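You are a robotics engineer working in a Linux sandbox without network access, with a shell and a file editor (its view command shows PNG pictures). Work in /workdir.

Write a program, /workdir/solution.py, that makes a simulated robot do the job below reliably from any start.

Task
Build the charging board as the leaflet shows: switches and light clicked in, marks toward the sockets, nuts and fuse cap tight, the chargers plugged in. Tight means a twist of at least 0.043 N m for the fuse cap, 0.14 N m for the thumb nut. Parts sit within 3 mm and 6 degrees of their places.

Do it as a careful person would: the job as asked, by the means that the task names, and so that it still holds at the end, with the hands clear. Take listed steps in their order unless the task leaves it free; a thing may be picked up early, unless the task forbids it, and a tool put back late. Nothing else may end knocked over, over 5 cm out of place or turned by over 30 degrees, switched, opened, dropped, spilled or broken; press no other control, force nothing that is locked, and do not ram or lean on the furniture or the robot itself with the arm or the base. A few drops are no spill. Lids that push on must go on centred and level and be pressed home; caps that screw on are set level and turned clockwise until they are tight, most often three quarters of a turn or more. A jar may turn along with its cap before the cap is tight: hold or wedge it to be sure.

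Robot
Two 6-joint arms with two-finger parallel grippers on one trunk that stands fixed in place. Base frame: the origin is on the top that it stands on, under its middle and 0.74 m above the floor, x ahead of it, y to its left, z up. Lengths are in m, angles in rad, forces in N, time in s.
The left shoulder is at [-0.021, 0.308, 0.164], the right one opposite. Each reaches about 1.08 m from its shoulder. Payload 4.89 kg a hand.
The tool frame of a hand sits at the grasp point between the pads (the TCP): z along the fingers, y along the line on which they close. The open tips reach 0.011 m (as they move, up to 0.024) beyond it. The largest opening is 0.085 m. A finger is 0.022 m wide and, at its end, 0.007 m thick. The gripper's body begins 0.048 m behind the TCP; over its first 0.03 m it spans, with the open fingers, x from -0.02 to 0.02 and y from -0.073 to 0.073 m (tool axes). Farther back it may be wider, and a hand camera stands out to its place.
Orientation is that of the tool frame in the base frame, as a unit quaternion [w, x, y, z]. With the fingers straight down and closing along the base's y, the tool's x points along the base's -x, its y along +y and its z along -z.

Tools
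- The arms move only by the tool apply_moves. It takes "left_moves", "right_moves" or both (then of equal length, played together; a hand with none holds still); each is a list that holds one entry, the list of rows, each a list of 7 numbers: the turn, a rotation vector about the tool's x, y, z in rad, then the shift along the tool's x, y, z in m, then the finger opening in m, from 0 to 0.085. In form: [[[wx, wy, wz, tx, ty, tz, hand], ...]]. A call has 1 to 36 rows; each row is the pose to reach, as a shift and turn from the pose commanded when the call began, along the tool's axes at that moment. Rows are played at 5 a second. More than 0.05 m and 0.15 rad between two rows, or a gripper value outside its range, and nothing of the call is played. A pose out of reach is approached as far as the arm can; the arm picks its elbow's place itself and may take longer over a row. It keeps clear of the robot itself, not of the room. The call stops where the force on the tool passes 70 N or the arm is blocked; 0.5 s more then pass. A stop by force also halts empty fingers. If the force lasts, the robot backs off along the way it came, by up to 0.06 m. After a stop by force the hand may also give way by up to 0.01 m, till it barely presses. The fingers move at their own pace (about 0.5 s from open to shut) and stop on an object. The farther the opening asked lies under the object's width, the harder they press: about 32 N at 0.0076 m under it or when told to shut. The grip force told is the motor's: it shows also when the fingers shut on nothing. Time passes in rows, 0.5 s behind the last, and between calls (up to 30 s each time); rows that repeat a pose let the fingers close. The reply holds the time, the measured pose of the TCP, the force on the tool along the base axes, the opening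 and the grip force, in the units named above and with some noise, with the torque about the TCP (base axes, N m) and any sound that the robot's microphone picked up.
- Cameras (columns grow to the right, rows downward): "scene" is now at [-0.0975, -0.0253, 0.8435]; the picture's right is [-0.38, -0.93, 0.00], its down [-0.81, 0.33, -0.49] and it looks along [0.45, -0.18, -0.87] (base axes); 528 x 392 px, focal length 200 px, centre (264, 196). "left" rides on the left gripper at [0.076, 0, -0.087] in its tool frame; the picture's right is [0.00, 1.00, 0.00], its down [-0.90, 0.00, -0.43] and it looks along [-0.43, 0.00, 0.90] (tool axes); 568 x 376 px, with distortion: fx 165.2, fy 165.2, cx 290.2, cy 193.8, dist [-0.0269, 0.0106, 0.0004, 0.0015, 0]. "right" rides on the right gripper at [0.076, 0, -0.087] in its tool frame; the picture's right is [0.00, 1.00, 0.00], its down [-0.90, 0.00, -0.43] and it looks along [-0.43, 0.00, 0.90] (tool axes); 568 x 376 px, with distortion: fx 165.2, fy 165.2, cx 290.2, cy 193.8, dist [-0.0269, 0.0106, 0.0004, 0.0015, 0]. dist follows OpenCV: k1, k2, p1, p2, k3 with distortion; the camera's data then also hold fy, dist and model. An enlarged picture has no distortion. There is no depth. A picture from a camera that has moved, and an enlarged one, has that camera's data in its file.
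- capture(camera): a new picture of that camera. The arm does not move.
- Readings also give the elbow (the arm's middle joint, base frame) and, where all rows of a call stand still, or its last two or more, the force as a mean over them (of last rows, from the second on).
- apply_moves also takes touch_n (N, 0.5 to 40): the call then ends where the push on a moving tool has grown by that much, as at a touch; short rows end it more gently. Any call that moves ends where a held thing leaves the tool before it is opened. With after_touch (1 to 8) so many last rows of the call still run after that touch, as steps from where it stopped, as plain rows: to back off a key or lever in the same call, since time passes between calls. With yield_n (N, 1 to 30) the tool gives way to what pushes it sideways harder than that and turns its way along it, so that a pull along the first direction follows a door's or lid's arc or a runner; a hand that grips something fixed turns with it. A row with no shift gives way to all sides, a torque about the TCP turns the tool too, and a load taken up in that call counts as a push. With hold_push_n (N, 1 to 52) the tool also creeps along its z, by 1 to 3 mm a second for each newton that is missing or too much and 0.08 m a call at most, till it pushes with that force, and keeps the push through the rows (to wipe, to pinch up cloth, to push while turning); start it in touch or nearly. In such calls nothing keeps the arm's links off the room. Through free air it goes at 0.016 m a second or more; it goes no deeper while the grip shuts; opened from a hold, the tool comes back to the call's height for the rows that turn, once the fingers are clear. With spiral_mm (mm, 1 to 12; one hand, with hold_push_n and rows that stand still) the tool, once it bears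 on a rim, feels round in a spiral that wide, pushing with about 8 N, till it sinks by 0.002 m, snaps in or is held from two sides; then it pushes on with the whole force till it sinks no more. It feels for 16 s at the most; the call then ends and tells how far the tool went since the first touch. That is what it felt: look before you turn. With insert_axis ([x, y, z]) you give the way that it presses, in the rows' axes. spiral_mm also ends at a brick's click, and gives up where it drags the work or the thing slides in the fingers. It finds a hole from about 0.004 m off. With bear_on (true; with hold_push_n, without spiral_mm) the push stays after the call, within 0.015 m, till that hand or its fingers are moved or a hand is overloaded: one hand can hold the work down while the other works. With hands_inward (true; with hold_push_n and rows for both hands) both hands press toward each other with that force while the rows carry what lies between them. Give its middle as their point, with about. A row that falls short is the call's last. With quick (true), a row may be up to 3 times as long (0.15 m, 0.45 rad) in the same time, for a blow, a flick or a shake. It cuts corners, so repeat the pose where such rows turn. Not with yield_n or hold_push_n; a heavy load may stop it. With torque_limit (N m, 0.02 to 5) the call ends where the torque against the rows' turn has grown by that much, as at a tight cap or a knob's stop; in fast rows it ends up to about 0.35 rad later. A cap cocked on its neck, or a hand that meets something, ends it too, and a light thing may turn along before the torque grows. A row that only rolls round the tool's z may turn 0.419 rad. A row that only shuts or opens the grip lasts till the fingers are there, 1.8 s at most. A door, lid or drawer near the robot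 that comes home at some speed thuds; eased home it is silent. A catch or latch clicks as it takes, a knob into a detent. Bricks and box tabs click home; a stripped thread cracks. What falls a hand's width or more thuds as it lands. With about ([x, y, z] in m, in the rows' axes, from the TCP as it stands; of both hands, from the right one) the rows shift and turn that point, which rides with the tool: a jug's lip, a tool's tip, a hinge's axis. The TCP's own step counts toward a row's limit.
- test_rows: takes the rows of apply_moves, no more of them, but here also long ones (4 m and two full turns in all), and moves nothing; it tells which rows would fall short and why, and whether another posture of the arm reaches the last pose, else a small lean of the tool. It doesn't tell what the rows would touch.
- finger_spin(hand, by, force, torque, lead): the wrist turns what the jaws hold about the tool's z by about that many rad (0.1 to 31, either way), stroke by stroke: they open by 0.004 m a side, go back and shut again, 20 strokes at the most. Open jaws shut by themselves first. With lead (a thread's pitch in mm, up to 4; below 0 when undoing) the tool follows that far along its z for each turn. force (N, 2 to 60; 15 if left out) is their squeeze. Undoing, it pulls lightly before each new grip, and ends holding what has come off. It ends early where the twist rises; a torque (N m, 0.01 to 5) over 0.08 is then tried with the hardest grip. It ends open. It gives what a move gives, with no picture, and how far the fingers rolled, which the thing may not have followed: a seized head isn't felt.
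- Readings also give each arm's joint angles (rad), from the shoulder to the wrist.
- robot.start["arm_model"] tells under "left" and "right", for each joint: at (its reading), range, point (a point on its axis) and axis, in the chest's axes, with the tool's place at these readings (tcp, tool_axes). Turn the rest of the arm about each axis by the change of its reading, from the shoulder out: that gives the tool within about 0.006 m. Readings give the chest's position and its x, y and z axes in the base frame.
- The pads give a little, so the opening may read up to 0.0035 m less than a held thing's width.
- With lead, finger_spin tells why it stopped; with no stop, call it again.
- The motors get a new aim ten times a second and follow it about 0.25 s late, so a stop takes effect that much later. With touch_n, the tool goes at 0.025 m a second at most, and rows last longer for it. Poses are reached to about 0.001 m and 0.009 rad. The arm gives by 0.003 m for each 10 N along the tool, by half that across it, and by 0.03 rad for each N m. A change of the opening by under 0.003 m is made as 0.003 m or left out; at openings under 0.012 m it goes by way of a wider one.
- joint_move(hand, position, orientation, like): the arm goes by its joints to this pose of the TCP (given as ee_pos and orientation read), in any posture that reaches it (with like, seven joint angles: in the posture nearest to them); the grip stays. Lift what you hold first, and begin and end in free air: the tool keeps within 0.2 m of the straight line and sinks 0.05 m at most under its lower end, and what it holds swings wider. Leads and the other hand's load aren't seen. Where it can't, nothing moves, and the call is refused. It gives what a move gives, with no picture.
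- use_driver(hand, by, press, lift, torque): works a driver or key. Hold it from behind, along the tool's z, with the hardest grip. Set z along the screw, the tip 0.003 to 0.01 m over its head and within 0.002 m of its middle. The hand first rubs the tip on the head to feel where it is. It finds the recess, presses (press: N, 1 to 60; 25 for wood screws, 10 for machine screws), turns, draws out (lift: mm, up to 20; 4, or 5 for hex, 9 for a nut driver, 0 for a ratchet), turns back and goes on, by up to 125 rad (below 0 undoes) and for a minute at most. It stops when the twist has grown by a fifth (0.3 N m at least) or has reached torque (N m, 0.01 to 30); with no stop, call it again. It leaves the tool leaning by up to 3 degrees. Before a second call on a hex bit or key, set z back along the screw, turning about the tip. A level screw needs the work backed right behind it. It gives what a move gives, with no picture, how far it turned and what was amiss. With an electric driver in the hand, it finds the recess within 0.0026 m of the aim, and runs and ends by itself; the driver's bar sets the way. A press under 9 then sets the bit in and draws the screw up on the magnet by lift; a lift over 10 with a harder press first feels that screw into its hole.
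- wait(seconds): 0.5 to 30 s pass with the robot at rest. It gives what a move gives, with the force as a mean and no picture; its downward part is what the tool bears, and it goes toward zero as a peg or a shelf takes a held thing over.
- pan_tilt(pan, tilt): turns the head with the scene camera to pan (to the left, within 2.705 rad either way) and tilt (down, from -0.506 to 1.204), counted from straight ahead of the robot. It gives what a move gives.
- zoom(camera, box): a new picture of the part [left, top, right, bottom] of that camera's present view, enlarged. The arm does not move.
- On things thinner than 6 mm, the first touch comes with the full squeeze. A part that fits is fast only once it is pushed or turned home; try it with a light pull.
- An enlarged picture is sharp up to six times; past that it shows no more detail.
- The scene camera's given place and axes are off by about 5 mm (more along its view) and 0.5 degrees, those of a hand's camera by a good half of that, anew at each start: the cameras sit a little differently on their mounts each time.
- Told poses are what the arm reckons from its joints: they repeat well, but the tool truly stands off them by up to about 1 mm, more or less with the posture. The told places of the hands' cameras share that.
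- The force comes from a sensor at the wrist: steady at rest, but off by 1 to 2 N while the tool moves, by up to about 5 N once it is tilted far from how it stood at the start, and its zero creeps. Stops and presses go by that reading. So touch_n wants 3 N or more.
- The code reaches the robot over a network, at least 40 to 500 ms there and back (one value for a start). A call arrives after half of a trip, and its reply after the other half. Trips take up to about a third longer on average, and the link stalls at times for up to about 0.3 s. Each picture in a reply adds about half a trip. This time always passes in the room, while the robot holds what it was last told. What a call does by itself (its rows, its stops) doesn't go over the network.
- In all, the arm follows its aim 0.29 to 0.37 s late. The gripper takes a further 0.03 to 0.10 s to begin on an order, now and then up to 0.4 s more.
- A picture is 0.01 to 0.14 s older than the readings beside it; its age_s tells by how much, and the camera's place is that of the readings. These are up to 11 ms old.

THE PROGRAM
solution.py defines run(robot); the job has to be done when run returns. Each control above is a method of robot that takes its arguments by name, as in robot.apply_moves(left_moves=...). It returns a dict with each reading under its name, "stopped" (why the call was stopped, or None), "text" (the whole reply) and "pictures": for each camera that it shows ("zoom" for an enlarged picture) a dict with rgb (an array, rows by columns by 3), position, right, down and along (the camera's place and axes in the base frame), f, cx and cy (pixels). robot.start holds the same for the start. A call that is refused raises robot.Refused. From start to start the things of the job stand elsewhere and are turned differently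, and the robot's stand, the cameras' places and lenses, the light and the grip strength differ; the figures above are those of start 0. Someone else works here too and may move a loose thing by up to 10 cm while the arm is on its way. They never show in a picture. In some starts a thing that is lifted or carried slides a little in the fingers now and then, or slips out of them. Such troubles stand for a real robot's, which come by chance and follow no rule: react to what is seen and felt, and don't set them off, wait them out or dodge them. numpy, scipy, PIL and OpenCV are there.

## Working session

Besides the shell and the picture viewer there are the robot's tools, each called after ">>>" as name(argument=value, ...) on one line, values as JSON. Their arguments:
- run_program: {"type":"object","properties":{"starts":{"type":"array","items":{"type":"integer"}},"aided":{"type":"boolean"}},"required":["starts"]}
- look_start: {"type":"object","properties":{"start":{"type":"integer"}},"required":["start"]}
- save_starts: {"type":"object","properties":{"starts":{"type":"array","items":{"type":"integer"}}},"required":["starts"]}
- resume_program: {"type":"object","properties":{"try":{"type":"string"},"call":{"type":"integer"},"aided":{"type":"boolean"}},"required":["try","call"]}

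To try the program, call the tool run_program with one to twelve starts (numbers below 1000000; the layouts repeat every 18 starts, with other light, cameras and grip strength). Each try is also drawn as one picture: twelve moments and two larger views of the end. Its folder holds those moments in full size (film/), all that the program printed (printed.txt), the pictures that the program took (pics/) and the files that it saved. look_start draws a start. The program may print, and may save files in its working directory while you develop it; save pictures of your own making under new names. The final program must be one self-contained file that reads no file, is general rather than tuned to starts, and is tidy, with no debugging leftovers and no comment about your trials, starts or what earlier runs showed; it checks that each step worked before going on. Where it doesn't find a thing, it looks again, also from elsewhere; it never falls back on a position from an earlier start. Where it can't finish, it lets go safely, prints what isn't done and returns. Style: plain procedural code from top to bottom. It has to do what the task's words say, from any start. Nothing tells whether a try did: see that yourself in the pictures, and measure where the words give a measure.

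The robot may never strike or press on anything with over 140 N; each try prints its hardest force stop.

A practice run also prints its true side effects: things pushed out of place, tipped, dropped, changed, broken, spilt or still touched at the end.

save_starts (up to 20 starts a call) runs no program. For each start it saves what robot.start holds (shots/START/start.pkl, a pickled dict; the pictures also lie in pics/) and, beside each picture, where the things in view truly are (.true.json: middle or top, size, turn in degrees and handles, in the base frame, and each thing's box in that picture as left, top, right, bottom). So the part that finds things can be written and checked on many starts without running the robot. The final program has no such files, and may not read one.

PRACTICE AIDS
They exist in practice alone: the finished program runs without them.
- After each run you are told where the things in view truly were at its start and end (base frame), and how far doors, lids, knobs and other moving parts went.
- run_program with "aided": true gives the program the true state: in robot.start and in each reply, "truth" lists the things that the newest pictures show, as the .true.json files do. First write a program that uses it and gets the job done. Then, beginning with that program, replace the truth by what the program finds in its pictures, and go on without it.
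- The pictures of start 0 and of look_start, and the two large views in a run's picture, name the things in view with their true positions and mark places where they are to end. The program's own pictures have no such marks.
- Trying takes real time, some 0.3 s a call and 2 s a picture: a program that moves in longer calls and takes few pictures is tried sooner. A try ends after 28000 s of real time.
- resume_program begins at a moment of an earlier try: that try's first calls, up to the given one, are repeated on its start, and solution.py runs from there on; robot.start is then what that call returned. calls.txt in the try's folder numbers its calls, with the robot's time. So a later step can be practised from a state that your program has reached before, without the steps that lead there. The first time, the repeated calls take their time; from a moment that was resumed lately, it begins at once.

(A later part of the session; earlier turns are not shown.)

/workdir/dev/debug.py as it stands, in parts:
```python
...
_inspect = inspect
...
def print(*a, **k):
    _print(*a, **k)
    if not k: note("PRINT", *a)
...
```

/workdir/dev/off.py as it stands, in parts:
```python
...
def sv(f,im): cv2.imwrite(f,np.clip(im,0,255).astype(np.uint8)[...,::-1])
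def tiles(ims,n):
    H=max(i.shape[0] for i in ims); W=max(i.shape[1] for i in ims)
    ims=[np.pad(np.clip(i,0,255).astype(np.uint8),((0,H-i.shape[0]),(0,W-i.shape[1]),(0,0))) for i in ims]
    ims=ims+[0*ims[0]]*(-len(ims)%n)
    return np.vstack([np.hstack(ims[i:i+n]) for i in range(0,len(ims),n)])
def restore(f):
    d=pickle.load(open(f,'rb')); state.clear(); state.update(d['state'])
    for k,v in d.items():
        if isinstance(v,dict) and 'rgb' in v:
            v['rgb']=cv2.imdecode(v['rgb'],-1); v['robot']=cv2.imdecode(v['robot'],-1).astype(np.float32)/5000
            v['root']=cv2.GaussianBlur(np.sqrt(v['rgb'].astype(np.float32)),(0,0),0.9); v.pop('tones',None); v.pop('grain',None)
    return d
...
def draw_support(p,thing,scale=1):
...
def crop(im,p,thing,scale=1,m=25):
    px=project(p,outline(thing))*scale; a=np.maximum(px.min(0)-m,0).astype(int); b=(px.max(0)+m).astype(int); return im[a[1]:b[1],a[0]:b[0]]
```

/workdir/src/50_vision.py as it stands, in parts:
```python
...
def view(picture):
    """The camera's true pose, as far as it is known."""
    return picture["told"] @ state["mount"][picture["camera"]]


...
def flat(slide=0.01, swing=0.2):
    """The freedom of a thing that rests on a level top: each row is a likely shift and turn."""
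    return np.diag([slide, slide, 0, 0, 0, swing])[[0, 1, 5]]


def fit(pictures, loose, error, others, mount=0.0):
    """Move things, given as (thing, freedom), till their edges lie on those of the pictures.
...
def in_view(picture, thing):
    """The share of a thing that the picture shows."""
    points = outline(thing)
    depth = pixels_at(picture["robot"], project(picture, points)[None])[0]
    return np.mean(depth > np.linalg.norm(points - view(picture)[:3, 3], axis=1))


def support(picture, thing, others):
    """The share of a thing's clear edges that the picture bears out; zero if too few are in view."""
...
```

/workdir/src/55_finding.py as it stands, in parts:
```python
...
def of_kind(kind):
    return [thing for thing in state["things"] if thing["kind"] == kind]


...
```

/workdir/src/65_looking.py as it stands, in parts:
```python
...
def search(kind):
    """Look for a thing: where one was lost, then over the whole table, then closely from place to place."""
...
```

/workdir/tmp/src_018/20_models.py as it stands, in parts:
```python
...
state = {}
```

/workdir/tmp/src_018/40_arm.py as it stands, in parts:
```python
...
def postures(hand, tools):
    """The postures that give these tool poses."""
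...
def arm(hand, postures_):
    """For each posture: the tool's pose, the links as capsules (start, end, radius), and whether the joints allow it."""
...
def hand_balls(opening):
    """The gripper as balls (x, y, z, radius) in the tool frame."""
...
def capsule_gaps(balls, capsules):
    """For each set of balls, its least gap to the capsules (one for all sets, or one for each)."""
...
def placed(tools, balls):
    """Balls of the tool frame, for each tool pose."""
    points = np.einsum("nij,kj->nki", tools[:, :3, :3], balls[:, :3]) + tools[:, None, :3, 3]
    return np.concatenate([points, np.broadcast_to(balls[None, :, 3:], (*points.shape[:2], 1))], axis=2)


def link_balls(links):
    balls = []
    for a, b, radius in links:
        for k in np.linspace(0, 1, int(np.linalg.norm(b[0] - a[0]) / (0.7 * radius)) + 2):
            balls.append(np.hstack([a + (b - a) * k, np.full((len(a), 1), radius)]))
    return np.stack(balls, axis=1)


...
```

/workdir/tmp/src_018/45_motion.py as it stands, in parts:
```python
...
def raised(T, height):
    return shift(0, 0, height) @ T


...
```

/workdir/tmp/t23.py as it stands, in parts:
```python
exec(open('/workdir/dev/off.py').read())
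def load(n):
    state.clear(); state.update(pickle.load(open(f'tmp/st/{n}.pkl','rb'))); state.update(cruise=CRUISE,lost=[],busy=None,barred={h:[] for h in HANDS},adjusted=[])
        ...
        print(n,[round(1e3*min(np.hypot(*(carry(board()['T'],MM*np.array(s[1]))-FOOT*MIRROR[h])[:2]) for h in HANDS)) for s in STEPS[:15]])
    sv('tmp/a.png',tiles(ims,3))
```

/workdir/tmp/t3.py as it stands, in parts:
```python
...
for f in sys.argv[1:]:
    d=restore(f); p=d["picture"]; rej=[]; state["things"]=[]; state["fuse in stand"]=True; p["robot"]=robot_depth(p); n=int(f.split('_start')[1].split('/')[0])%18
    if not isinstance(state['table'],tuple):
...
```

```bash
cd /workdir; export OMP_NUM_THREADS=1 OPENBLAS_NUM_THREADS=1; cat > tmp/t25.py <<'E'
exec(open('/workdir/tmp/t24.py').read().split("if sys.argv[0]")[0])
load(0); state['room']=[]
out=pickle.load(open(glob.glob('runs/*/limits.pkl')[0],'rb'))
B=hand_balls(.085); n=len(B)-6
groups={'tip':B[:n][B[:n,2]>-0.03],'knuckle':B[:n][B[:n,2]<=-0.03],'body':B[n:n+1],'cam':B[n+1:n+4],'box':B[n+4:]}
def info(T):
    st=postures('right',T); tools,links,ok=arm('right',st)
    d={'low':capsule_gaps(link_balls(links[4:]),links[:2])[0],'wr':capsule_gaps(link_balls(links[6:]),links[2:3])[0]}
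    for g,b in groups.items():
        for j in range(3): d[g+str(j)]=capsule_gaps(placed(tools,b),links[j:j+1])[0]
    return d
rows=[]
for seq,text in out:
    m=re.search(r"\(row (\d+): ([^;]*)",text)
    k=int(m[1])-1 if m else len(seq)
    if k<9: continue
    rows.append((m and 'body' in m[2],info(seq[k-1]),postures('right',seq[k-1])[0]))
for key in rows[0][1]: print(key,np.sort([round(r[1][key]*1e3) for r in rows])[:22].tolist())
bad=[r for r in rows if r[0] and r[1]['low']>.037 and r[1]['wr']>.039]
print(len(bad),sorted((round(min(v for k,v in r[1].items() if k not in('low','wr'))*1e3),min((v,k) for k,v in r[1].items() if k not in('low','wr'))[1]) for r in bad))
E
python tmp/t25.py | sed "s/'//g"
```

```text
low [30, 30, 30, 30, 30, 31, 31, 31, 31, 31, 31, 32, 32, 32, 32, 32, 32, 32, 32, 32, 32, 32]
wr [32, 32, 32, 32, 33, 33, 33, 34, 34, 35, 35, 36, 36, 36, 36, 36, 36, 37, 37, 37, 37, 37]
tip0 [0, 8, 10, 15, 15, 16, 16, 18, 19, 19, 20, 20, 21, 21, 22, 23, 23, 23, 25, 25, 27, 29]
tip1 [5, 9, 10, 11, 13, 13, 13, 14, 14, 15, 15, 16, 16, 16, 17, 17, 17, 18, 18, 20, 20, 20]
tip2 [26, 27, 28, 28, 28, 29, 29, 29, 29, 29, 30, 30, 30, 31, 32, 32, 32, 32, 33, 33, 37, 37]
knuckle0 [15, 15, 16, 16, 22, 24, 24, 26, 27, 31, 37, 37, 39, 40, 41, 41, 45, 45, 45, 46, 48, 48]
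knuckle1 [8, 9, 11, 13, 13, 15, 17, 18, 18, 19, 19, 19, 20, 20, 20, 20, 21, 21, 21, 21, 21, 22]
knuckle2 [27, 29, 31, 32, 32, 32, 32, 33, 33, 33, 33, 33, 34, 34, 34, 34, 34, 34, 35, 35, 35, 35]
body0 [64, 73, 74, 81, 83, 84, 85, 86, 86, 88, 88, 88, 91, 91, 93, 93, 93, 93, 93, 94, 96, 97]
body1 [42, 49, 49, 49, 49, 52, 52, 53, 54, 54, 54, 54, 54, 54, 54, 55, 56, 56, 56, 57, 58, 59]
body2 [52, 59, 59, 59, 59, 62, 64, 64, 64, 64, 65, 65, 65, 65, 65, 66, 66, 67, 67, 67, 69, 69]
cam0 [27, 28, 28, 34, 39, 39, 39, 45, 49, 50, 50, 50, 52, 53, 53, 54, 54, 54, 55, 55, 57, 58]
cam1 [3, 5, 10, 12, 12, 13, 13, 14, 14, 15, 15, 15, 16, 17, 17, 17, 17, 18, 18, 18, 19, 19]
cam2 [23, 23, 25, 25, 27, 27, 28, 29, 30, 30, 30, 30, 31, 31, 32, 32, 33, 33, 33, 33, 33, 34]
box0 [44, 51, 60, 62, 70, 77, 78, 81, 81, 81, 81, 82, 82, 83, 85, 85, 89, 90, 92, 92, 92, 93]
box1 [22, 25, 26, 30, 30, 34, 36, 39, 40, 42, 43, 44, 44, 45, 46, 47, 51, 51, 53, 54, 55, 58]
box2 [36, 37, 38, 40, 41, 45, 46, 50, 52, 54, 56, 58, 61, 61, 61, 63, 64, 64, 70, 71, 72, 72]
151 [(0, tip0), (3, cam1), (5, cam1), (5, tip1), (8, knuckle1), (8, tip0), (9, knuckle1), (9, tip1), (10, cam1), (10, tip0), (10, tip1), (11, knuckle1), (12, cam1), (12, cam1), (13, cam1), (13, cam1), (13, knuckle1), (13, knuckle1), (14, cam1), (14, cam1), (14, tip1), (14, tip1), (15, cam1), (15, cam1), (15, cam1), (15, knuckle0), (15, knuckle0), (15, knuckle1), (15, tip0), (15, tip0), (16, cam1), (16, knuckle0), (16, tip0), (16, tip1), (16, tip1), (16, tip1), (17, cam1), (17, cam1), (17, cam1), (17, tip1), (17, tip1), (17, tip1), (18, cam1), (18, cam1), (18, cam1), (18, knuckle1), (18, knuckle1), (18, tip0), (18, tip1), (18, tip1), (19, cam1), (19, cam1), (19, cam1), (19, knuckle1), (19, knuckle1), (19, knuckle1), (19, tip0), (20, knuckle1), (20, knuckle1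), (20, tip0), (20, tip1), (20, tip1), (20, tip1), (21, cam1), (21, knuckle1), (21, knuckle1), (21, knuckle1), (21, tip0), (21, tip1), (22, box1), (22, cam1), (22, knuckle1), (22, knuckle1), (22, knuckle1), (22, tip0), (22, tip1), (23, cam1), (23, knuckle1), (23, knuckle1), (23, knuckle1), (23, knuckle1), (23, tip0), (23, tip0), (24, knuckle1), (24, knuckle1), (24, knuckle1), (24, knuckle1), (24, knuckle1), (24, knuckle1), (24, knuckle1), (24, knuckle1), (24, knuckle1), (24, knuckle1), (25, box1), (25, knuckle1), (25, knuckle1), (25, knuckle1), (25, knuckle1), (25, tip0), (25, tip0), (26, box1), (26, cam1), (26, knuckle1), (26, knuckle1), (26, knuckle1), (27, knuckle1), (27, knuckle2), (27, tip0), (27, tip2), (28, knuckle1), (28, knuckle1), (28, tip1), (29, tip0), (29, tip0), (30, box1), (30, cam1), (30, knuckle1), (31, knuckle1), (31, tip0), (32, knuckle1), (35, tip0), (36, knuckle1), (36, knuckle1), (38, tip0), (38, tip0), (39, tip0), (42, knuckle1), (44, tip0), (47, knuckle1), (57, tip1), (61, knuckle1), (63, tip1), (64, tip1), (64, tip1), (65, knuckle1), (65, tip1), (66, tip1), (77, box1), (79, tip1), (79, tip1), (81, tip1), (84, knuckle1), (85, cam0), (92, tip1), (93, knuckle1), (94, tip0), (99, tip1), (107, cam1), (147, box1), (163, body2), (191, body1)]
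```

```bash
cd /workdir; export OMP_NUM_THREADS=1 OPENBLAS_NUM_THREADS=1; cat tmp/t19.py | head -30; python tmp/t19.py 2>&1 | cut -c1-170 | head -50
```

```text
import re,glob,numpy as np
for run in sorted(glob.glob('runs/01[5-9]_*')+glob.glob('runs/0[2-9]*')):
    n=0
    try: L=open(run+'/log.txt').readlines()
    except: continue
    for l in L:
        m=re.match(r'\[(\d+)\]',l)
        if m: n=int(m[1])
        m=re.match(r'\s+(sight|took) (.*) in hand \[(.*?)\] rot \[(.*?)\] sup ([\d.]+)',l)
        if m:
            t=np.array(m[3].split(),float); r=np.array(m[4].split(),float)
            if np.linalg.norm(t)>1.3 or np.linalg.norm(r)>1: print(run[5:],n,m[1],m[2],t,r,m[5])
015_start5 46 sight white charger [-1.11  0.96 -0.01] [-0.02 -0.    0.05] 0.79
015_start5 58 sight white charger [-1.17  0.79  0.  ] [-0.    0.    0.03] 0.46
015_start5 88 sight socket [-0.88  1.01 -0.01] [ 0.06 -0.02 -0.14] 0.94
018_start0 272 sight small switch [-1.69  0.12  2.23] [ 0.02  0.35 -0.06] 0.97
018_start0 306 sight small switch [-2.78  0.09  4.22] [ 0.01  0.32 -0.03] 0.91
018_start0 574 took pilot light [-1.32  0.26  0.42] [-0.   -0.   -0.01] 0.89
018_start0 775 sight thumb nut [-1.39  0.03  3.17] [0.01 2.11 0.  ] 0.84
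018_start4 115 sight socket [-0.22 -0.03  4.47] [-0.01 -0.19  0.02] 0.97
018_start4 617 sight fuse [19.25  0.11 -9.23] [  0.   -19.95   0.  ] 0.70
018_start4 622 sight fuse [ 5.18  0.09 -2.48] [  0.   -16.82   0.  ] 0.83
018_start4 785 sight white charger [ 2.53  0.06 16.49] [  0.   -15.02  -0.02] 0.67
018_start4 804 sight white charger [-0.93 -0.1  15.62] [ 0.01  4.19 -0.05] 0.96
018_start9 32 took socket [-0.03 -1.03  0.81] [ 0.01 -0.   -0.13] 0.97
018_start9 45 took socket [-0.12 -1.1   0.92] [-0.05  0.07 -0.  ] 0.94
018_start9 192 sight small switch [-4.31  0.12  5.47] [-0.01  3.51  0.03] 0.93
018_start9 230 sight small switch [-1.48  0.12  2.81] [-0.01 -1.92  0.05] 0.89
018_start9 743 sight fuse [ 5.26 -0.03 -4.32] [-0.   -5.04 -0.  ] 0.78
018_start9 876 sight black charger [-2.35 -0.1   4.16] [ 0.01  1.41 -0.01] 0.87
018_start9 904 took black charger [-0.8  -1.15  0.56] [ 0.01  0.01 -0.02] 0.92
018_start9 920 took black charger [-0.23 -1.04  0.84] [-0.05 -0.    0.08] 0.93
018_start9 936 took black charger [ 0.71 -0.97  0.86] [ 0.03  0.01 -0.03] 0.96
018_start9 951 took black charger [-0.37 -1.15  0.82] [ 0.01  0.01 -0.06] 0.84
018_start9 967 took black charger [ 0.59 -0.91  0.94] [0.02 0.   0.04] 0.83
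018_start9 1014 took black charger [-0.64 -1.09  0.69] [-0.   -0.05 -0.01] 0.93
018_start9 1092 took black charger [-0.61 -1.07  0.73] [ 0.03  0.02 -0.  ] 0.94
018_start9 1108 took black charger [-0.85 -1.16  1.  ] [ 0.09  0.02 -0.15] 0.98
018_start9 1124 took black charger [-0.84 -1.1   0.82] [ 0.11  0.01 -0.2 ] 0.92
018_start9 1143 sight black charger [-1.28 -0.12  3.9 ] [-1.00e-02  1.06e+01 -0.00e+00] 0.70
018_start9 1194 took white charger [-0.25 -0.43  1.24] [0.   0.01 0.01] 0.35
```

```bash
cd /workdir; cat > tmp/t27.py <<'E'
import re,glob,sys,numpy as np
for run in sorted(glob.glob('runs/'+sys.argv[1])):
    L=open(run+'/log.txt').readlines(); out=''; last=''
    for l in L:
        m=re.match(r'\[(\d+)\] t=(\S+)',l)
        if m: n=int(m[1]); last=l
        if 'STEP' in l:
            print(out); out=run[5:].replace('start','')+' ['+str(n)+'] '+re.search(r"\('(.*?)'",l)[1]+':'
        m=re.match(r'\s+off \[(.*?)\] rot \[(.*?)\]',l)
        if m:
            t=np.array(m[1].split(),float); how='spiral' if 'spiral' in last else 'push' if 'hold_push' in last else 'touch'
            F=re.search(r'F=\[(.*?)\]',last); F=np.array(F[1].split(','),float)
            out+=f" {how}({t[0]:.1f},{t[1]:.1f},{t[2]:.1f}|{F[2]:.0f}N{' snap' if 'snap' in last else ''})"
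        m=re.match(r'\s+proud .*? (\S+) sup (\S+)',l)
        if m: out+=f' PROUD {m[1]} s{m[2]}'
        if 'PRINT' in l: out+=' !'+l.split(':',1)[-1].strip()[-28:]
        if 'finger_spin' in l: out+=' spin'
    print(out)
E
python tmp/t27.py '018_*' | cut -c1-330
```

```text
018_0 [12] socket: !ws of the board do not agree !ket is not where it was seen !ket is not where it was seen !ket is not where it was seen !ket is not where it was seen !pose is now the measured one touch(0.2,-0.1,-0.1|1N) push(0.6,-0.2,-0.4|9N) PROUD 0.2 s0.63
018_0 [101] socket: !o grip is free on the socket !o grip is free on the socket !o grip is free on the socket !o grip is free on the socket !o grip is free on the socket !o grip is free on the socket !o grip is free on the socket !o grip is free on the socket !o grip is free on the socket !o grip is free on the socket !o grip is
018_0 [137] socket: !o grip is free on the socket !o grip is free on the socket !o grip is free on the socket !o grip is free on the socket !o grip is free on the socket !o grip is free on the socket !o grip is free on the socket !o grip is free on the socket !o grip is free on the socket !o grip is free on the socket !o grip is
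018_0 [173] socket: !o grip is free on the socket !o grip is free on the socket !o grip is free on the socket !o grip is free on the socket !o grip is free on the socket !o grip is free on the socket !o grip is free on the socket !o grip is free on the socket !o grip is free on the socket !o grip is free on the socket !o grip is
018_0 [209] main switch: !tch is not where it was seen touch(-0.3,-0.3,16.4|-1N) spiral(-0.1,0.3,4.9|1N) push(-0.1,0.0,-0.3|25N snap) PROUD -0.7 s1.00
018_0 [234] small switch: !tch is not where it was seen !tch is not where it was seen !tch is not where it was seen !tch is not where it was seen touch(-0.1,-0.3,-0.3|0N) touch(-0.0,0.4,-0.7|1N) touch(0.1,0.3,12.6|-0N) push(0.1,0.2,-0.4|24N snap) PROUD -0.3 s1.00
018_0 [293] small switch: !tch is not where it was seen touch(-0.8,0.4,-0.8|0N) touch(-0.1,0.7,12.2|2N) push(0.5,0.7,-0.5|24N snap) PROUD -0.5 s1.00
018_0 [329] small switch: ! is free on the small switch ! is free on the small switch ! is free on the small switch ! is free on the small switch ! is free on the small switch ! is free on the small switch ! is free on the small switch ! is free on the small switch ! is free on the small switch ! is free on the small switch ! is
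018_0 [365] small switch: ! is free on the small switch ! is free on the small switch ! is free on the small switch ! is free on the small switch ! is free on the small switch ! is free on the small switch ! is free on the small switch ! is free on the small switch ! is free on the small switch ! is free on the small switch ! is
018_0 [401] pilot light: !ght is not where it was seen touch(8.1,0.2,-1.4|3N) !the resting place is taken touch(-0.1,17.5,-35.8|2N) touch(8.1,0.6,-0.8|2N) !the resting place is taken touch(-0.2,15.0,-33.3|3N) touch(7.9,1.2,-1.6|2N) !the resting place is taken touch(-0.3,14.9,-33.0|3N) touch(8.0,1.0,-0.7|2N) !the resting place is
018_0 [583] cover: !ase is not where it was seen touch(-69.7,185.5,-36.1|0N) !ase is not where it was seen touch(-69.4,185.8,-36.3|-1N) !ase is not where it was seen touch(-69.0,185.4,-29.7|-1N) !ver is not where it was seen !ase is not where it was seen touch(-10.4,182.0,-36.1|-1N) !ase is not where it was seen touch(-11.5,181.
018_0 [756] thumb nut: !nut is not where it was seen !nut is not where it was seen touch(0.4,-0.3,5.5|2N) push(0.4,-0.3,5.5|5N) spin spin spin PROUD -4.4 s0.19
018_0 [786] thumb nut: !nut is not where it was seen !nut is not where it was seen !nut is not where it was seen !nut is not where it was seen !nut is not where it was seen !nut is not where it was seen !nut is not where it was seen !nut is not where it was seen !nut is not where it was seen !nut is not where it was seen !nut is
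018_0 [870] fuse: !use is not where it was seen touch(0.7,0.2,-1.0|2N) push(0.7,0.2,-1.0|2N) PROUD -1.2 s0.77
018_0 [894] fuse cap: !cap is not where it was seen touch(0.6,0.1,-0.3|2N) touch(-0.1,-0.1,4.6|2N) push(-0.1,0.0,4.5|5N) spin spin PROUD 1.2 s0.80
018_0 [935] white charger: !ger is not where it was seen !ger is not where it was seen !ger is not where it was seen !ger is not where it was seen !ger is not where it was seen !ger is not where it was seen !ger is not where it was seen !ger is not where it was seen !ger is not where it was seen !ger is not where it was seen !ge
018_0 [1001] black charger: !ger is not where it was seen !ger is not where it was seen touch(-0.1,0.8,0.1|3N) !ack is not where it was seen touch(245.7,7.1,-9.3|3N) !ack is not where it was seen touch(246.5,7.4,-9.2|3N) !ack is not where it was seen touch(248.1,7.4,-9.6|2N) touch(-0.5,0.4,10.3|0N) !the resting place is taken to
018_0 [1160] black charger: !ack is not where it was seen touch(68.6,-196.8,-9.4|2N) !ack is not where it was seen touch(-7.2,-189.3,-9.4|3N) !ack is not where it was seen touch(-6.4,-190.2,-9.1|2N) !ack is not where it was seen touch(-6.4,-191.0,-9.2|3N) !ack is not where it was seen touch(-6.9,-193.2,-9.3|2N) !ack is not where
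018_0 [1340] white charger: !ger is not where it was seen !ger is not where it was seen !ger is not where it was seen !ger is not where it was seen !ger is not where it was seen !ger is not where it was seen !ger is not where it was seen !ger is not where it was seen !ger is not where it was seen !ger is not where it was seen !g

018_4 [12] socket: touch(-0.2,0.8,0.1|2N) push(0.2,0.5,-0.0|7N) PROUD 0.0 s0.99
018_4 [42] socket: touch(-0.2,0.4,0.4|2N) push(0.1,0.3,0.3|8N) PROUD -0.0 s0.98
018_4 [60] socket: touch(1.0,-0.0,0.2|2N) push(1.1,-0.0,0.2|8N) PROUD 0.2 s0.91
018_4 [78] socket: touch(1.1,0.7,-0.0|1N) touch(0.0,-0.4,0.1|3N) push(-0.1,-0.3,0.0|7N) PROUD 0.6 s0.94
018_4 [123] main switch: touch(1.5,0.7,12.7|1N) push(1.4,0.7,-0.1|24N snap) PROUD -0.3 s1.00
018_4 [143] small switch: touch(-0.2,-0.6,-0.6|2N) touch(0.1,-0.7,0.3|-0N) touch(0.8,-0.2,10.7|-2N) push(1.1,-0.1,-0.2|24N snap) PROUD -0.2 s1.00
018_4 [189] small switch: !tch is not where it was seen touch(-1.6,0.5,0.9|-0N) touch(0.3,1.1,10.4|-2N) push(0.4,1.1,-0.0|25N snap) PROUD -0.2 s1.00
018_4 [223] small switch: touch(0.1,1.4,0.5|4N) !tch is not where it was seen !tch is not where it was seen !tch is not where it was seen !tch is not where it was seen !tch is not where it was seen touch(0.1,0.8,1.4|7N) !gers missed the small switch touch(-1.7,0.1,0.9|0N) touch(-0.8,0.1,13.2|1N) push(-0.7,-0.1,-0.3|24N snap) PRO
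018_4 [318] small switch: !tch is not where it was seen touch(-0.1,-0.2,10.8|2N) push(-0.1,-0.2,-0.3|25N snap) PROUD -0.8 s1.00
018_4 [342] pilot light: touch(-0.2,-0.1,-0.2|1N) touch(-1.0,0.8,12.6|1N) push(-0.6,1.4,-1.0|21N snap) PROUD 0.3 s0.79
018_4 [380] cover: !ase is not where it was seen touch(-5.2,204.5,-35.9|-1N) !ase is not where it was seen touch(-4.1,203.6,-36.3|-1N) !ase is not where it was seen touch(-3.2,203.4,-36.0|-1N) !ase is not where it was seen touch(-2.6,202.4,-36.1|-1N) !ase is not where it was seen touch(-2.6,201.2,-35.9|-1N) !ase is not where it 
018_4 [559] thumb nut: touch(-0.0,0.3,5.7|-1N) push(-0.1,0.4,5.7|6N) spin spin spin spin PROUD -0.1 s0.84
018_4 [583] thumb nut: touch(-0.3,-0.1,5.4|-1N) push(-0.3,-0.2,5.4|3N) spin spin spin spin PROUD -0.1 s0.85
018_4 [605] fuse: touch(-0.1,0.2,24.1|-2N) spiral(-6.0,0.4,13.5|1N) touch(-4.2,0.6,21.9|-0N) touch(-1.3,0.2,23.2|-4N) spiral(-16.0,-3.2,20.0|0N) touch(-6.0,-2.5,28.4|2N) touch(-1.6,0.2,20.1|-0N) spiral(-11.7,-1.0,19.5|6N) !the fuse does not go in touch(161.6,-322.9,-11.3|1N) !the fingers missed the fuse !the fingers missed the f
018_4 [729] fuse cap: touch(-0.1,-0.2,0.1|0N) touch(-0.1,0.2,5.0|0N) push(-0.1,0.2,5.0|4N) spin spin PROUD 1.1 s0.84
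018_4 [762] white charger: touch(-0.1,0.0,0.5|0N) touch(0.3,0.2,25.1|1N) spiral(1.4,-1.8,36.3|4N) !hite charger has slipped out touch(0.3,0.8,-0.0|2N) touch(-0.3,0.1,38.9|2N) touch(0.1,0.0,38.9|2N) spiral(0.3,-0.3,29.7|3N) touch(0.3,0.9,30.2|3N) touch(-0.1,0.1,30.3|2N) spiral(2.7,0.5,22.9|2N) touch(-0.2,0.3,15.4|0N) push(0.1,1.8
018_4 [835] black charger: touch(-0.1,0.2,0.3|2N) touch(-0.5,0.1,12.2|-0N) push(-0.1,0.4,-0.5|29N snap) PROUD -1.0 s0.63
018_4 [866] black charger: touch(1.0,-0.1,-0.1|2N) touch(-0.4,-0.6,11.9|-0N) push(0.6,0.2,-0.4|29N snap) PROUD 0.3 s0.61
018_4 [897] white charger: !ger is not where it was seen !ite charger is to be found')

018_9 [13] socket: touch(-0.1,0.1,0.3|1N) touch(0.5,-1.1,0.1|1N) push(0.1,-1.0,-0.1|7N) PROUD 0.4 s0.97
018_9 [56] socket: touch(0.1,-0.2,0.3|2N) push(-0.1,0.0,0.2|7N) PROUD 0.0 s0.97
018_9 [88] socket: touch(0.4,0.3,-0.1|1N) push(0.4,0.3,-0.1|9N) PROUD 0.2 s0.83
018_9 [106] socket: touch(-0.0,-0.2,-0.1|1N) push(-0.1,0.0,-0.2|9N) PROUD 0.1 s0.97
018_9 [124] main switch: touch(0.2,-0.7,13.1|0N) push(0.1,-0.5,0.1|23N snap) PROUD -0.8 s0.93
018_9 [142] small switch: !gers missed the small switch touch(0.1,-0.6,0.3|1N) !tch is not where it was seen touch(0.2,0.0,0.3|1N) !tch is not where it was seen touch(-0.8,0.3,21.1|2N) !the resting place is taken touch(20.4,223.3,6.6|1N) !tch is not where it was seen touch(-1.2,0.3,21.9|1N) !the resting place is taken touch(18.9
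018_9 [267] small switch: touch(-0.5,0.0,0.5|1N) touch(0.0,0.7,11.4|-0N) push(0.1,0.6,-0.3|24N snap) PROUD -1.5 s0.40
018_9 [301] small switch: !tch is not where it was seen !tch is not where it was seen !tch is not where it was seen !tch is not where it was seen !tch is not where it was seen !tch is not where it was seen !tch is not where it was seen !tch is not where it was seen !tch is not where it was seen !tch is not where it was seen !tch
018_9 [376] small switch: !tch is not where it was seen !tch is not where it was seen !tch is not where it was seen !tch is not where it was seen !tch is not where it was seen !tch is not where it was seen !tch is not where it was seen !tch is not where it was seen !tch is not where it was seen !tch is not where it was seen !tch
018_9 [451] pilot light: touch(0.3,-0.2,1.2|0N) touch(-0.6,0.2,11.9|0N) push(0.2,-0.1,-0.6|21N snap) PROUD 0.4 s0.95
018_9 [486] cover: !ase is not where it was seen touch(-17.2,182.2,-36.0|-3N) !ase is not where it was seen touch(-16.9,182.7,-35.8|-2N) !ase is not where it was seen touch(-17.7,182.8,-35.7|-2N) !ase is not where it was seen touch(-18.4,183.4,-35.7|-2N) !ase is not where it was seen touch(-18.3,183.5,-35.5|-2N) !ase is not wher
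018_9 [668] thumb nut: touch(0.7,-0.5,-0.0|1N) touch(-0.0,-0.1,5.8|0N) push(-0.0,-0.1,5.8|3N) spin spin spin spin PROUD -1.9 s0.32
018_9 [709] thumb nut: touch(0.3,0.1,5.7|1N) push(0.3,0.1,5.7|3N) spin spin spin spin PROUD -0.8 s0.89
018_9 [731] fuse: touch(-0.8,0.1,10.7|-1N) push(-1.4,0.4,4.5|2N) PROUD -0.9 s0.80
018_9 [749] fuse cap: touch(0.1,0.8,22.0|1N) !the resting place is taken touch(-190.8,-388.8,-0.0|1N) touch(-0.6,0.7,21.9|1N) !the resting place is taken touch(-190.6,-389.3,0.2|0N) touch(-0.1,0.1,22.4|1N) !the resting place is taken touch(-189.3,-390.4,0.4|1N) touch(-0.3,0.5,22.1|1N) !the resting place is taken touch(-188.4,-39
018_9 [846] white charger: touch(0.1,0.6,12.0|-2N) push(-0.5,0.4,-0.6|29N snap) PROUD 0.1 s0.66
018_9 [864] black charger: touch(-0.7,0.1,-0.3|1N) !ger is not where it was seen touch(-0.1,-0.2,-0.7|1N) touch(-0.1,1.0,33.1|2N) !the resting place is taken touch(-104.5,44.0,-9.3|-0N) touch(-0.3,0.4,32.9|3N) !the resting place is taken touch(-104.0,45.0,-9.7|-0N) !ack is not where it was seen touch(-103.3,46.5,-9.2|-0N) touch(
018_9 [1037] black charger: touch(-0.6,0.8,33.0|2N) !the resting place is taken touch(-96.9,52.0,-10.6|0N) touch(0.4,0.2,33.0|4N) !the resting place is taken touch(-95.3,52.7,-10.8|-0N) touch(-0.0,0.3,33.2|2N) !the resting place is taken touch(-94.7,51.8,-9.2|-0N) touch(0.0,0.7,33.2|2N) !the resting place is taken touch(-93.0,53
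018_9 [1187] white charger: touch(0.8,0.4,1.5|-0N) touch(-0.5,0.4,12.4|-1N) push(-1.4,0.1,-1.3|30N snap) PROUD 0.5 s0.31
```

```bash
cd /workdir; ls runs/018_start4 | grep -v -E "pkl|jpg" ; grep -h "inspect" runs/01[5-8]*/log.txt | grep True | python -c "
import sys,re,numpy as np
for l in sys.stdin:
    m=re.search(r'inspect (.*?) True.*moved \[(.*?)\] rot \[(.*?)\]',l); t=np.array(m[2].split(),float); r=np.array(m[3].split(),float)
    if np.linalg.norm(t)>9: print(m[1],t,r)
" | head -20; python - <<'E'
import pickle,glob,numpy as np
for run in ('018_start0','018_start4','018_start9'):
    seen={}
    for f in sorted(glob.glob(f'/workdir/runs/{run}/0*.pkl')):
        try: d=pickle.load(open(f,'rb'))
        except Exception as e: continue
        for t in d.get('truth') or []:
            if any(k in t['name'] for k in ('base','cover','rest','trough','rack','block','leaflet','stand')):
                c=np.array(t['centre']); o=seen.get(t['name'])
                if o is None or np.linalg.norm(c-o)>0.008: print(run,f[-20:],t['name'],c.round(3))
                seen[t['name']]=c
E
```

```text
calls.txt
film
film.png
log.txt
pics
printed.txt
solution.py
cover [-59.77   0.26   0.  ] [ 0.    0.   -0.02]
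cover [14.27 -0.14  0.  ] [0.   0.   0.06]
thumb nut [ 0.   -2.8  12.38] [-177.6   -0.    -0. ]
fuse [ -8.75  -1.62 -20.51] [ 4.36 36.72 12.75]
small switch [ 0.    1.05 49.09] [179.68  -0.     0.  ]
small switch [ 0.    0.56 48.78] [-179.67    0.     -0.  ]
small switch [-0.    0.75 48.52] [-179.83   -0.     -0.  ]
small switch [ 0.    0.26 48.59] [-179.49   -0.     -0.  ]
small switch [-0.    0.96 48.9 ] [-179.98    0.     -0.  ]
small switch [ 0.    0.22 48.81] [-179.94   -0.     -0.  ]
small switch [-0.    0.41 47.61] [179.96   0.     0.  ]
small switch [-0.    0.15 47.71] [179.92  -0.     0.  ]
small switch [ 0.    1.26 48.34] [-179.58   -0.     -0.  ]
small switch [ 0.    0.49 48.39] [179.79   0.     0.  ]
small switch [-0.    0.4  47.85] [179.76  -0.     0.  ]
small switch [-0.    0.28 47.56] [-179.96    0.     -0.  ]
small switch [-0.    1.   48.56] [-179.71    0.     -0.  ]
small switch [ 0.    0.57 48.38] [180.  -0.   0.]
small switch [-0.    0.32 47.65] [-179.79    0.     -0.  ]
018_start0 art0/0012_survey.pkl charging board base [ 0.365 -0.344  0.026]
018_start0 art0/0012_survey.pkl board cover [ 0.488 -0.205  0.011]
018_start0 tart0/0593_sight.pkl board cover [ 0.406 -0.386  0.094]
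018_start0 rt0/0601_inspect.pkl board cover [ 0.487 -0.206  0.011]
018_start0 tart0/0608_sight.pkl board cover [ 0.407 -0.386  0.093]
018_start0 rt0/0616_inspect.pkl board cover [ 0.487 -0.206  0.011]
018_start0 tart0/0623_sight.pkl board cover [ 0.407 -0.385  0.095]
018_start0 rt0/0631_inspect.pkl board cover [ 0.486 -0.206  0.011]
018_start0 tart0/0647_sight.pkl board cover [ 0.365 -0.343  0.095]
018_start0 rt0/0655_inspect.pkl board cover [ 0.485 -0.206  0.011]
018_start0 tart0/0662_sight.pkl board cover [ 0.365 -0.343  0.095]
018_start0 rt0/0670_inspect.pkl board cover [ 0.484 -0.206  0.011]
018_start0 tart0/0677_sight.pkl board cover [ 0.364 -0.342  0.094]
018_start0 rt0/0685_inspect.pkl board cover [ 0.484 -0.206  0.011]
018_start0 tart0/0692_sight.pkl board cover [ 0.365 -0.342  0.094]
018_start0 rt0/0700_inspect.pkl board cover [ 0.484 -0.205  0.011]
018_start0 tart0/0707_sight.pkl board cover [ 0.364 -0.343  0.093]
018_start0 rt0/0715_inspect.pkl board cover [ 0.483 -0.205  0.011]
018_start0 tart0/0722_sight.pkl board cover [ 0.364 -0.343  0.093]
018_start0 rt0/0730_inspect.pkl board cover [ 0.483 -0.204  0.011]
018_start0 tart0/0751_sight.pkl board cover [ 0.365 -0.343  0.094]
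018_start0 rt0/0759_inspect.pkl board cover [ 0.483 -0.204  0.011]
018_start4 art4/0012_survey.pkl charging board base [ 0.364 -0.346  0.026]
018_start4 art4/0012_survey.pkl board cover [ 0.509 -0.201  0.011]
018_start4 tart4/0390_sight.pkl board cover [ 0.363 -0.346  0.093]
018_start4 rt4/0398_inspect.pkl board cover [ 0.509 -0.202  0.011]
018_start4 tart4/0405_sight.pkl board cover [ 0.365 -0.345  0.094]
018_start4 rt4/0413_inspect.pkl board cover [ 0.509 -0.203  0.011]
018_start4 tart4/0420_sight.pkl board cover [ 0.364 -0.345  0.094]
018_start4 rt4/0428_inspect.pkl board cover [ 0.509 -0.204  0.011]
018_start4 tart4/0435_sight.pkl board cover [ 0.364 -0.346  0.094]
018_start4 rt4/0443_inspect.pkl board cover [ 0.509 -0.205  0.011]
018_start4 tart4/0450_sight.pkl board cover [ 0.364 -0.346  0.095]
018_start4 rt4/0458_inspect.pkl board cover [ 0.508 -0.206  0.011]
018_start4 tart4/0465_sight.pkl board cover [ 0.364 -0.346  0.093]
018_start4 rt4/0473_inspect.pkl board cover [ 0.507 -0.206  0.011]
018_start4 tart4/0480_sight.pkl board cover [ 0.363 -0.346  0.093]
018_start4 rt4/0488_inspect.pkl board cover [ 0.507 -0.207  0.011]
018_start4 tart4/0495_sight.pkl board cover [ 0.364 -0.345  0.094]
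018_start4 rt4/0503_inspect.pkl board cover [ 0.507 -0.207  0.011]
018_start4 tart4/0510_sight.pkl board cover [ 0.364 -0.345  0.094]
018_start4 rt4/0518_inspect.pkl board cover [ 0.506 -0.208  0.011]
018_start4 tart4/0539_sight.pkl board cover [ 0.363 -0.345  0.095]
018_start4 rt4/0547_inspect.pkl board cover [ 0.506 -0.207  0.011]
018_start4 tart4/0554_sight.pkl board cover [ 0.364 -0.346  0.094]
018_start4 rt4/0564_inspect.pkl board cover [ 0.506 -0.208  0.011]
018_start9 art9/0013_survey.pkl charging board base [0.376 0.338 0.026]
018_start9 art9/0013_survey.pkl board cover [0.518 0.224 0.011]
018_start9 tart9/0498_sight.pkl board cover [0.376 0.337 0.084]
018_start9 rt9/0506_inspect.pkl board cover [0.519 0.224 0.011]
018_start9 tart9/0513_sight.pkl board cover [0.376 0.338 0.085]
018_start9 rt9/0521_inspect.pkl board cover [0.519 0.223 0.011]
018_start9 tart9/0528_sight.pkl board cover [0.375 0.338 0.084]
018_start9 rt9/0536_inspect.pkl board cover [0.52  0.223 0.011]
018_start9 tart9/0543_sight.pkl board cover [0.376 0.338 0.083]
018_start9 rt9/0551_inspect.pkl board cover [0.52  0.223 0.011]
018_start9 tart9/0558_sight.pkl board cover [0.375 0.338 0.083]
018_start9 rt9/0566_inspect.pkl board cover [0.52  0.223 0.011]
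018_start9 tart9/0573_sight.pkl board cover [0.376 0.339 0.083]
018_start9 rt9/0581_inspect.pkl board cover [0.521 0.223 0.011]
018_start9 tart9/0588_sight.pkl board cover [0.376 0.337 0.085]
018_start9 rt9/0596_inspect.pkl board cover [0.521 0.224 0.011]
018_start9 tart9/0603_sight.pkl board cover [0.376 0.338 0.085]
018_start9 rt9/0611_inspect.pkl board cover [0.521 0.223 0.011]
018_start9 tart9/0618_sight.pkl board cover [0.376 0.338 0.084]
018_start9 rt9/0626_inspect.pkl board cover [0.521 0.223 0.011]
018_start9 tart9/0633_sight.pkl board cover [0.376 0.338 0.084]
018_start9 rt9/0641_inspect.pkl board cover [0.52  0.223 0.011]
018_start9 tart9/0648_sight.pkl board cover [0.376 0.337 0.084]
018_start9 rt9/0656_inspect.pkl board cover [0.52  0.223 0.011]
018_start9 tart9/0663_sight.pkl board cover [0.376 0.338 0.084]
018_start9 rt9/0671_inspect.pkl board cover [0.521 0.224 0.011]
```

```bash
cd /workdir; grep -h "finger_spin" runs/018_*/log.txt runs/01[3-6]_*/log.txt | sed -E "s/.*finger_spin \{'hand': '(.)[a-z]*', //; s/p=\[ *[-0-9.]+ +[-0-9.]+ +([-0-9.]+) *\]/z=\1/; s/'//g" | cut -c1-330 | awk 'NR<=4 || /rose|STOP/' | head -16; grep -h "spiral_mm" runs/018_*/log.txt | sed -E "s/.*spiral_mm/sp/; s/p=\[[^]]*\]//; s/ M=\[[^]]*\]//" | cut -c1-330 | head -8
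```

```text
by: 12.0, force: 20.0, torque: 0.2, lead: 1.0} z=0.0861 F=[-0.1, 1.1, 0.7] M=[-0.19, -0.02, -0.03] o=0.0321 g=0.0  fingers rolled: 12.008 | strokes: 5
by: 12.0, force: 20.0, torque: 0.2, lead: 1.0} z=0.0838 F=[0.5, 1.1, 1.8] M=[-0.17, 0.07, -0.03] o=0.0321 g=0.0  fingers rolled: 12.008 | strokes: 5
by: 12.0, force: 20.0, torque: 0.2, lead: 1.0} z=0.0857 F=[0.6, 0.4, 1.8] M=[-0.05, 0.11, -0.03] o=0.0 g=25.5 STOP the grip shut on nothing fingers rolled: 10.647 | strokes: 4 | stopped: the grip shut on nothing
by: 12.0, force: 20.0, torque: 0.07, lead: 1.0} z=0.0765 F=[1.0, 0.1, 1.2] M=[-0.04, 0.13, -0.02] o=0.0356 g=0.0  fingers rolled: 12.008 | strokes: 6
by: 12.0, force: 20.0, torque: 0.07, lead: 1.0} z=0.0765 F=[0.7, 0.3, 1.7] M=[-0.07, 0.09, -0.04] o=0.0356 g=0.1 STOP the twist at the wrist rose to the torque asked for fingers rolled: 0.262 | strokes: 2 | stopped: the twist at the wrist rose to the torque asked for
by: 12.0, force: 20.0, torque: 0.2, lead: 1.0} z=0.0781 F=[0.2, 1.0, -0.1] M=[-0.15, 0.03, -0.02] o=0.0332 g=0.1 STOP the twist at the wrist rose to the torque asked for fingers rolled: 2.129 | strokes: 3 | stopped: the twist at the wrist rose to the torque asked for
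by: 12.0, force: 20.0, torque: 0.2, lead: 1.0} z=0.0765 F=[-0.3, 1.2, 0.4] M=[-0.16, -0.05, 0.0] o=0.0324 g=0.1 STOP the twist at the wrist rose to the torque asked for fingers rolled: 1.361 | strokes: 3 | stopped: the twist at the wrist rose to the torque asked for
by: 12.0, force: 20.0, torque: 0.07, lead: 1.0} z=0.0748 F=[0.1, 0.1, 1.1] M=[0.0, 0.01, 0.0] o=0.0356 g=0.1 STOP the twist at the wrist rose to the torque asked for fingers rolled: 0.314 | strokes: 2 | stopped: the twist at the wrist rose to the torque asked for
by: 12.0, force: 20.0, torque: 0.2, lead: 1.0} z=0.0776 F=[0.1, -0.5, -0.7] M=[0.11, 0.02, 0.01] o=0.0323 g=0.1 STOP the twist at the wrist rose to the torque asked for fingers rolled: 1.379 | strokes: 3 | stopped: the twist at the wrist rose to the torque asked for
by: 12.0, force: 20.0, torque: 0.2, lead: 1.0} z=0.0763 F=[-0.9, -0.5, -0.5] M=[0.09, -0.13, 0.03] o=0.0323 g=0.1 STOP the twist at the wrist rose to the torque asked for fingers rolled: 1.85 | strokes: 3 | stopped: the twist at the wrist rose to the torque asked for
by: 12.0, force: 20.0, torque: 0.07, lead: 1.0} z=0.0763 F=[-0.7, -1.0, -0.9] M=[0.18, -0.08, 0.02] o=0.0357 g=0.1 STOP the twist at the wrist rose to the torque asked for fingers rolled: 0.314 | strokes: 2 | stopped: the twist at the wrist rose to the torque asked for
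sp': 3}  F=[0.4, 0.1, 0.6] o=0.034 g=31.9 STOP stopped in row 10 (left hand): it sank and bears again, or is held from two sides; the commanded pose is now the measured one the left tool went since the first touch: [-0.0005, 0.0006, -0.0064] | stopped in row 10 (left hand): it sank and bears again, or is held from two sides; the
sp': 3}  F=[0.7, 1.4, 1.0] o=0.006 g=29.9 STOP stopped in row 10 (right hand): it sank and bears again, or is held from two sides; the commanded pose is now the measured one the right tool went since the first touch: [-0.0055, -0.001, -0.0104] | stopped in row 10 (right hand): it sank and bears again, or is held from two sides; 
sp': 4}  F=[0.6, 1.7, 0.4] o=0.0064 g=29.7 STOP stopped in row 10 (right hand): it sank and bears again, or is held from two sides; the commanded pose is now the measured one the right tool went since the first touch: [-0.0101, -0.0056, 0.0007] | stopped in row 10 (right hand): it sank and bears again, or is held from two sides;
sp': 5}  F=[5.1, 0.9, 5.9] o=0.006 g=29.6  the right tool went since the first touch: [-0.0081, -0.004, 0.0011]
sp': 3}  F=[0.1, 0.2, 4.3] o=0.0 g=25.3 STOP stopped in row 10 (right hand): the held thing left the tool; the commanded pose is now the measured one the right tool went since the first touch: [-0.0008, -0.0019, 0.0114] | stopped in row 10 (right hand): the held thing left the tool; the commanded pose is now the measured one
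sp': 3}  F=[0.2, 0.8, 2.6] o=0.042 g=30.3 STOP stopped in row 10 (right hand): it sank and bears again, or is held from two sides; the commanded pose is now the measured one the right tool went since the first touch: [0.0004, -0.0001, -0.0091] | stopped in row 10 (right hand): it sank and bears again, or is held from two sides; 
sp': 4}  F=[0.3, 0.2, 1.7] o=0.042 g=30.4 STOP stopped in row 10 (right hand): it sank and bears again, or is held from two sides; the commanded pose is now the measured one the right tool went since the first touch: [0.0022, -0.0019, -0.0073] | stopped in row 10 (right hand): it sank and bears again, or is held from two sides; 
sp': 3}  F=[0.1, -0.2, 1.8] o=0.042 g=26.9 STOP stopped in row 10 (right hand): it sank and bears again, or is held from two sides; the commanded pose is now the measured one the right tool went since the first touch: [0.0002, 0.0007, -0.0159] | stopped in row 10 (right hand): it sank and bears again, or is held from two sides; 
```

```bash
cd /workdir; export OMP_NUM_THREADS=1 OPENBLAS_NUM_THREADS=1; cat > tmp/t28.py <<'E'
exec(open('/workdir/dev/off.py').read())
ims=[]
for f in sorted(glob.glob('runs/018_*/*_inspect.pkl')+glob.glob('runs/018_*/*_wide.pkl')):
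    d=restore(f); p=d['picture']
    if not of_kind('stand'): continue
    st=of_kind('stand')[0]
    if in_view(p,st)<0.9: continue
    state['things']=[t for t in state['things'] if t['kind']!='fuse']
    dist=np.linalg.norm(view(p)[:3,3]-st['T'][:3,3])
    if dist>0.26: continue
    fit([p],[(st,flat())],0.003,state['things'])
    fuse={'kind':'fuse','T':raised(st['T'],0.004)}
    s0=support(p,fuse,state['things'])
    fit([p],[(fuse,np.diag([.0005,.0005,.001,.03,.03,0]))],0.001,state['things'])
    s=support(p,fuse,state['things']); print(f[9:-4],state['fuse in stand'],'%.2f stand %.2f fuse %.2f %.2f'%(dist,support(p,st,state['things']),s0,s),end=' | ')
    if dist<0.2:
        im=crop(draw_support(p,fuse,2),p,st,2,40); im=cv2.resize(im,(200,200)); cv2.putText(im,'%.2f'%s0,(5,15),0,.5,(255,255,0)); ims.append(im)
sv('tmp/a.png',tiles(ims[::max(1,len(ims)//16)][:16],8))
E
python tmp/t28.py | tr '|' '\n' | awk '{k=$2; c[k]++; if(c[k]<16) print}'
```

```text
start0/0873_inspect True 0.20 stand 0.45 fuse 0.03 0.02 
 start0/0879_inspect True 0.19 stand 0.98 fuse 0.92 0.91 
 start4/0608_inspect True 0.19 stand 0.80 fuse 0.89 0.91 
 start4/0638_inspect False 0.19 stand 0.94 fuse 0.23 0.56 
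 start4/0641_inspect False 0.20 stand 0.98 fuse 0.33 0.38 
 start4/0649_inspect False 0.20 stand 0.97 fuse 0.48 0.50 
 start4/0657_inspect False 0.19 stand 0.97 fuse 0.41 0.47 
 start4/0665_inspect False 0.20 stand 0.98 fuse 0.38 0.42 
 start4/0673_inspect False 0.20 stand 0.99 fuse 0.34 0.39 
 start4/0681_inspect False 0.20 stand 0.96 fuse 0.41 0.44 
 start4/0689_inspect False 0.20 stand 0.85 fuse 0.36 0.34 
 start4/0697_inspect False 0.19 stand 0.93 fuse 0.36 0.48 
 start4/0705_inspect False 0.20 stand 0.99 fuse 0.48 0.52 
 start4/0713_inspect False 0.20 stand 0.95 fuse 0.36 0.44 
 start4/0716_inspect False 0.19 stand 1.00 fuse 0.55 0.55 
 start4/0724_inspect False 0.20 stand 1.00 fuse 0.61 0.62 
 start4/0982_wide False 0.25 stand 0.99 fuse 0.42 0.41 
 start4/1003_wide False 0.26 stand 0.73 fuse 0.52 0.56 
 start9/0734_inspect True 0.20 stand 0.96 fuse 0.86 0.84 
 
```

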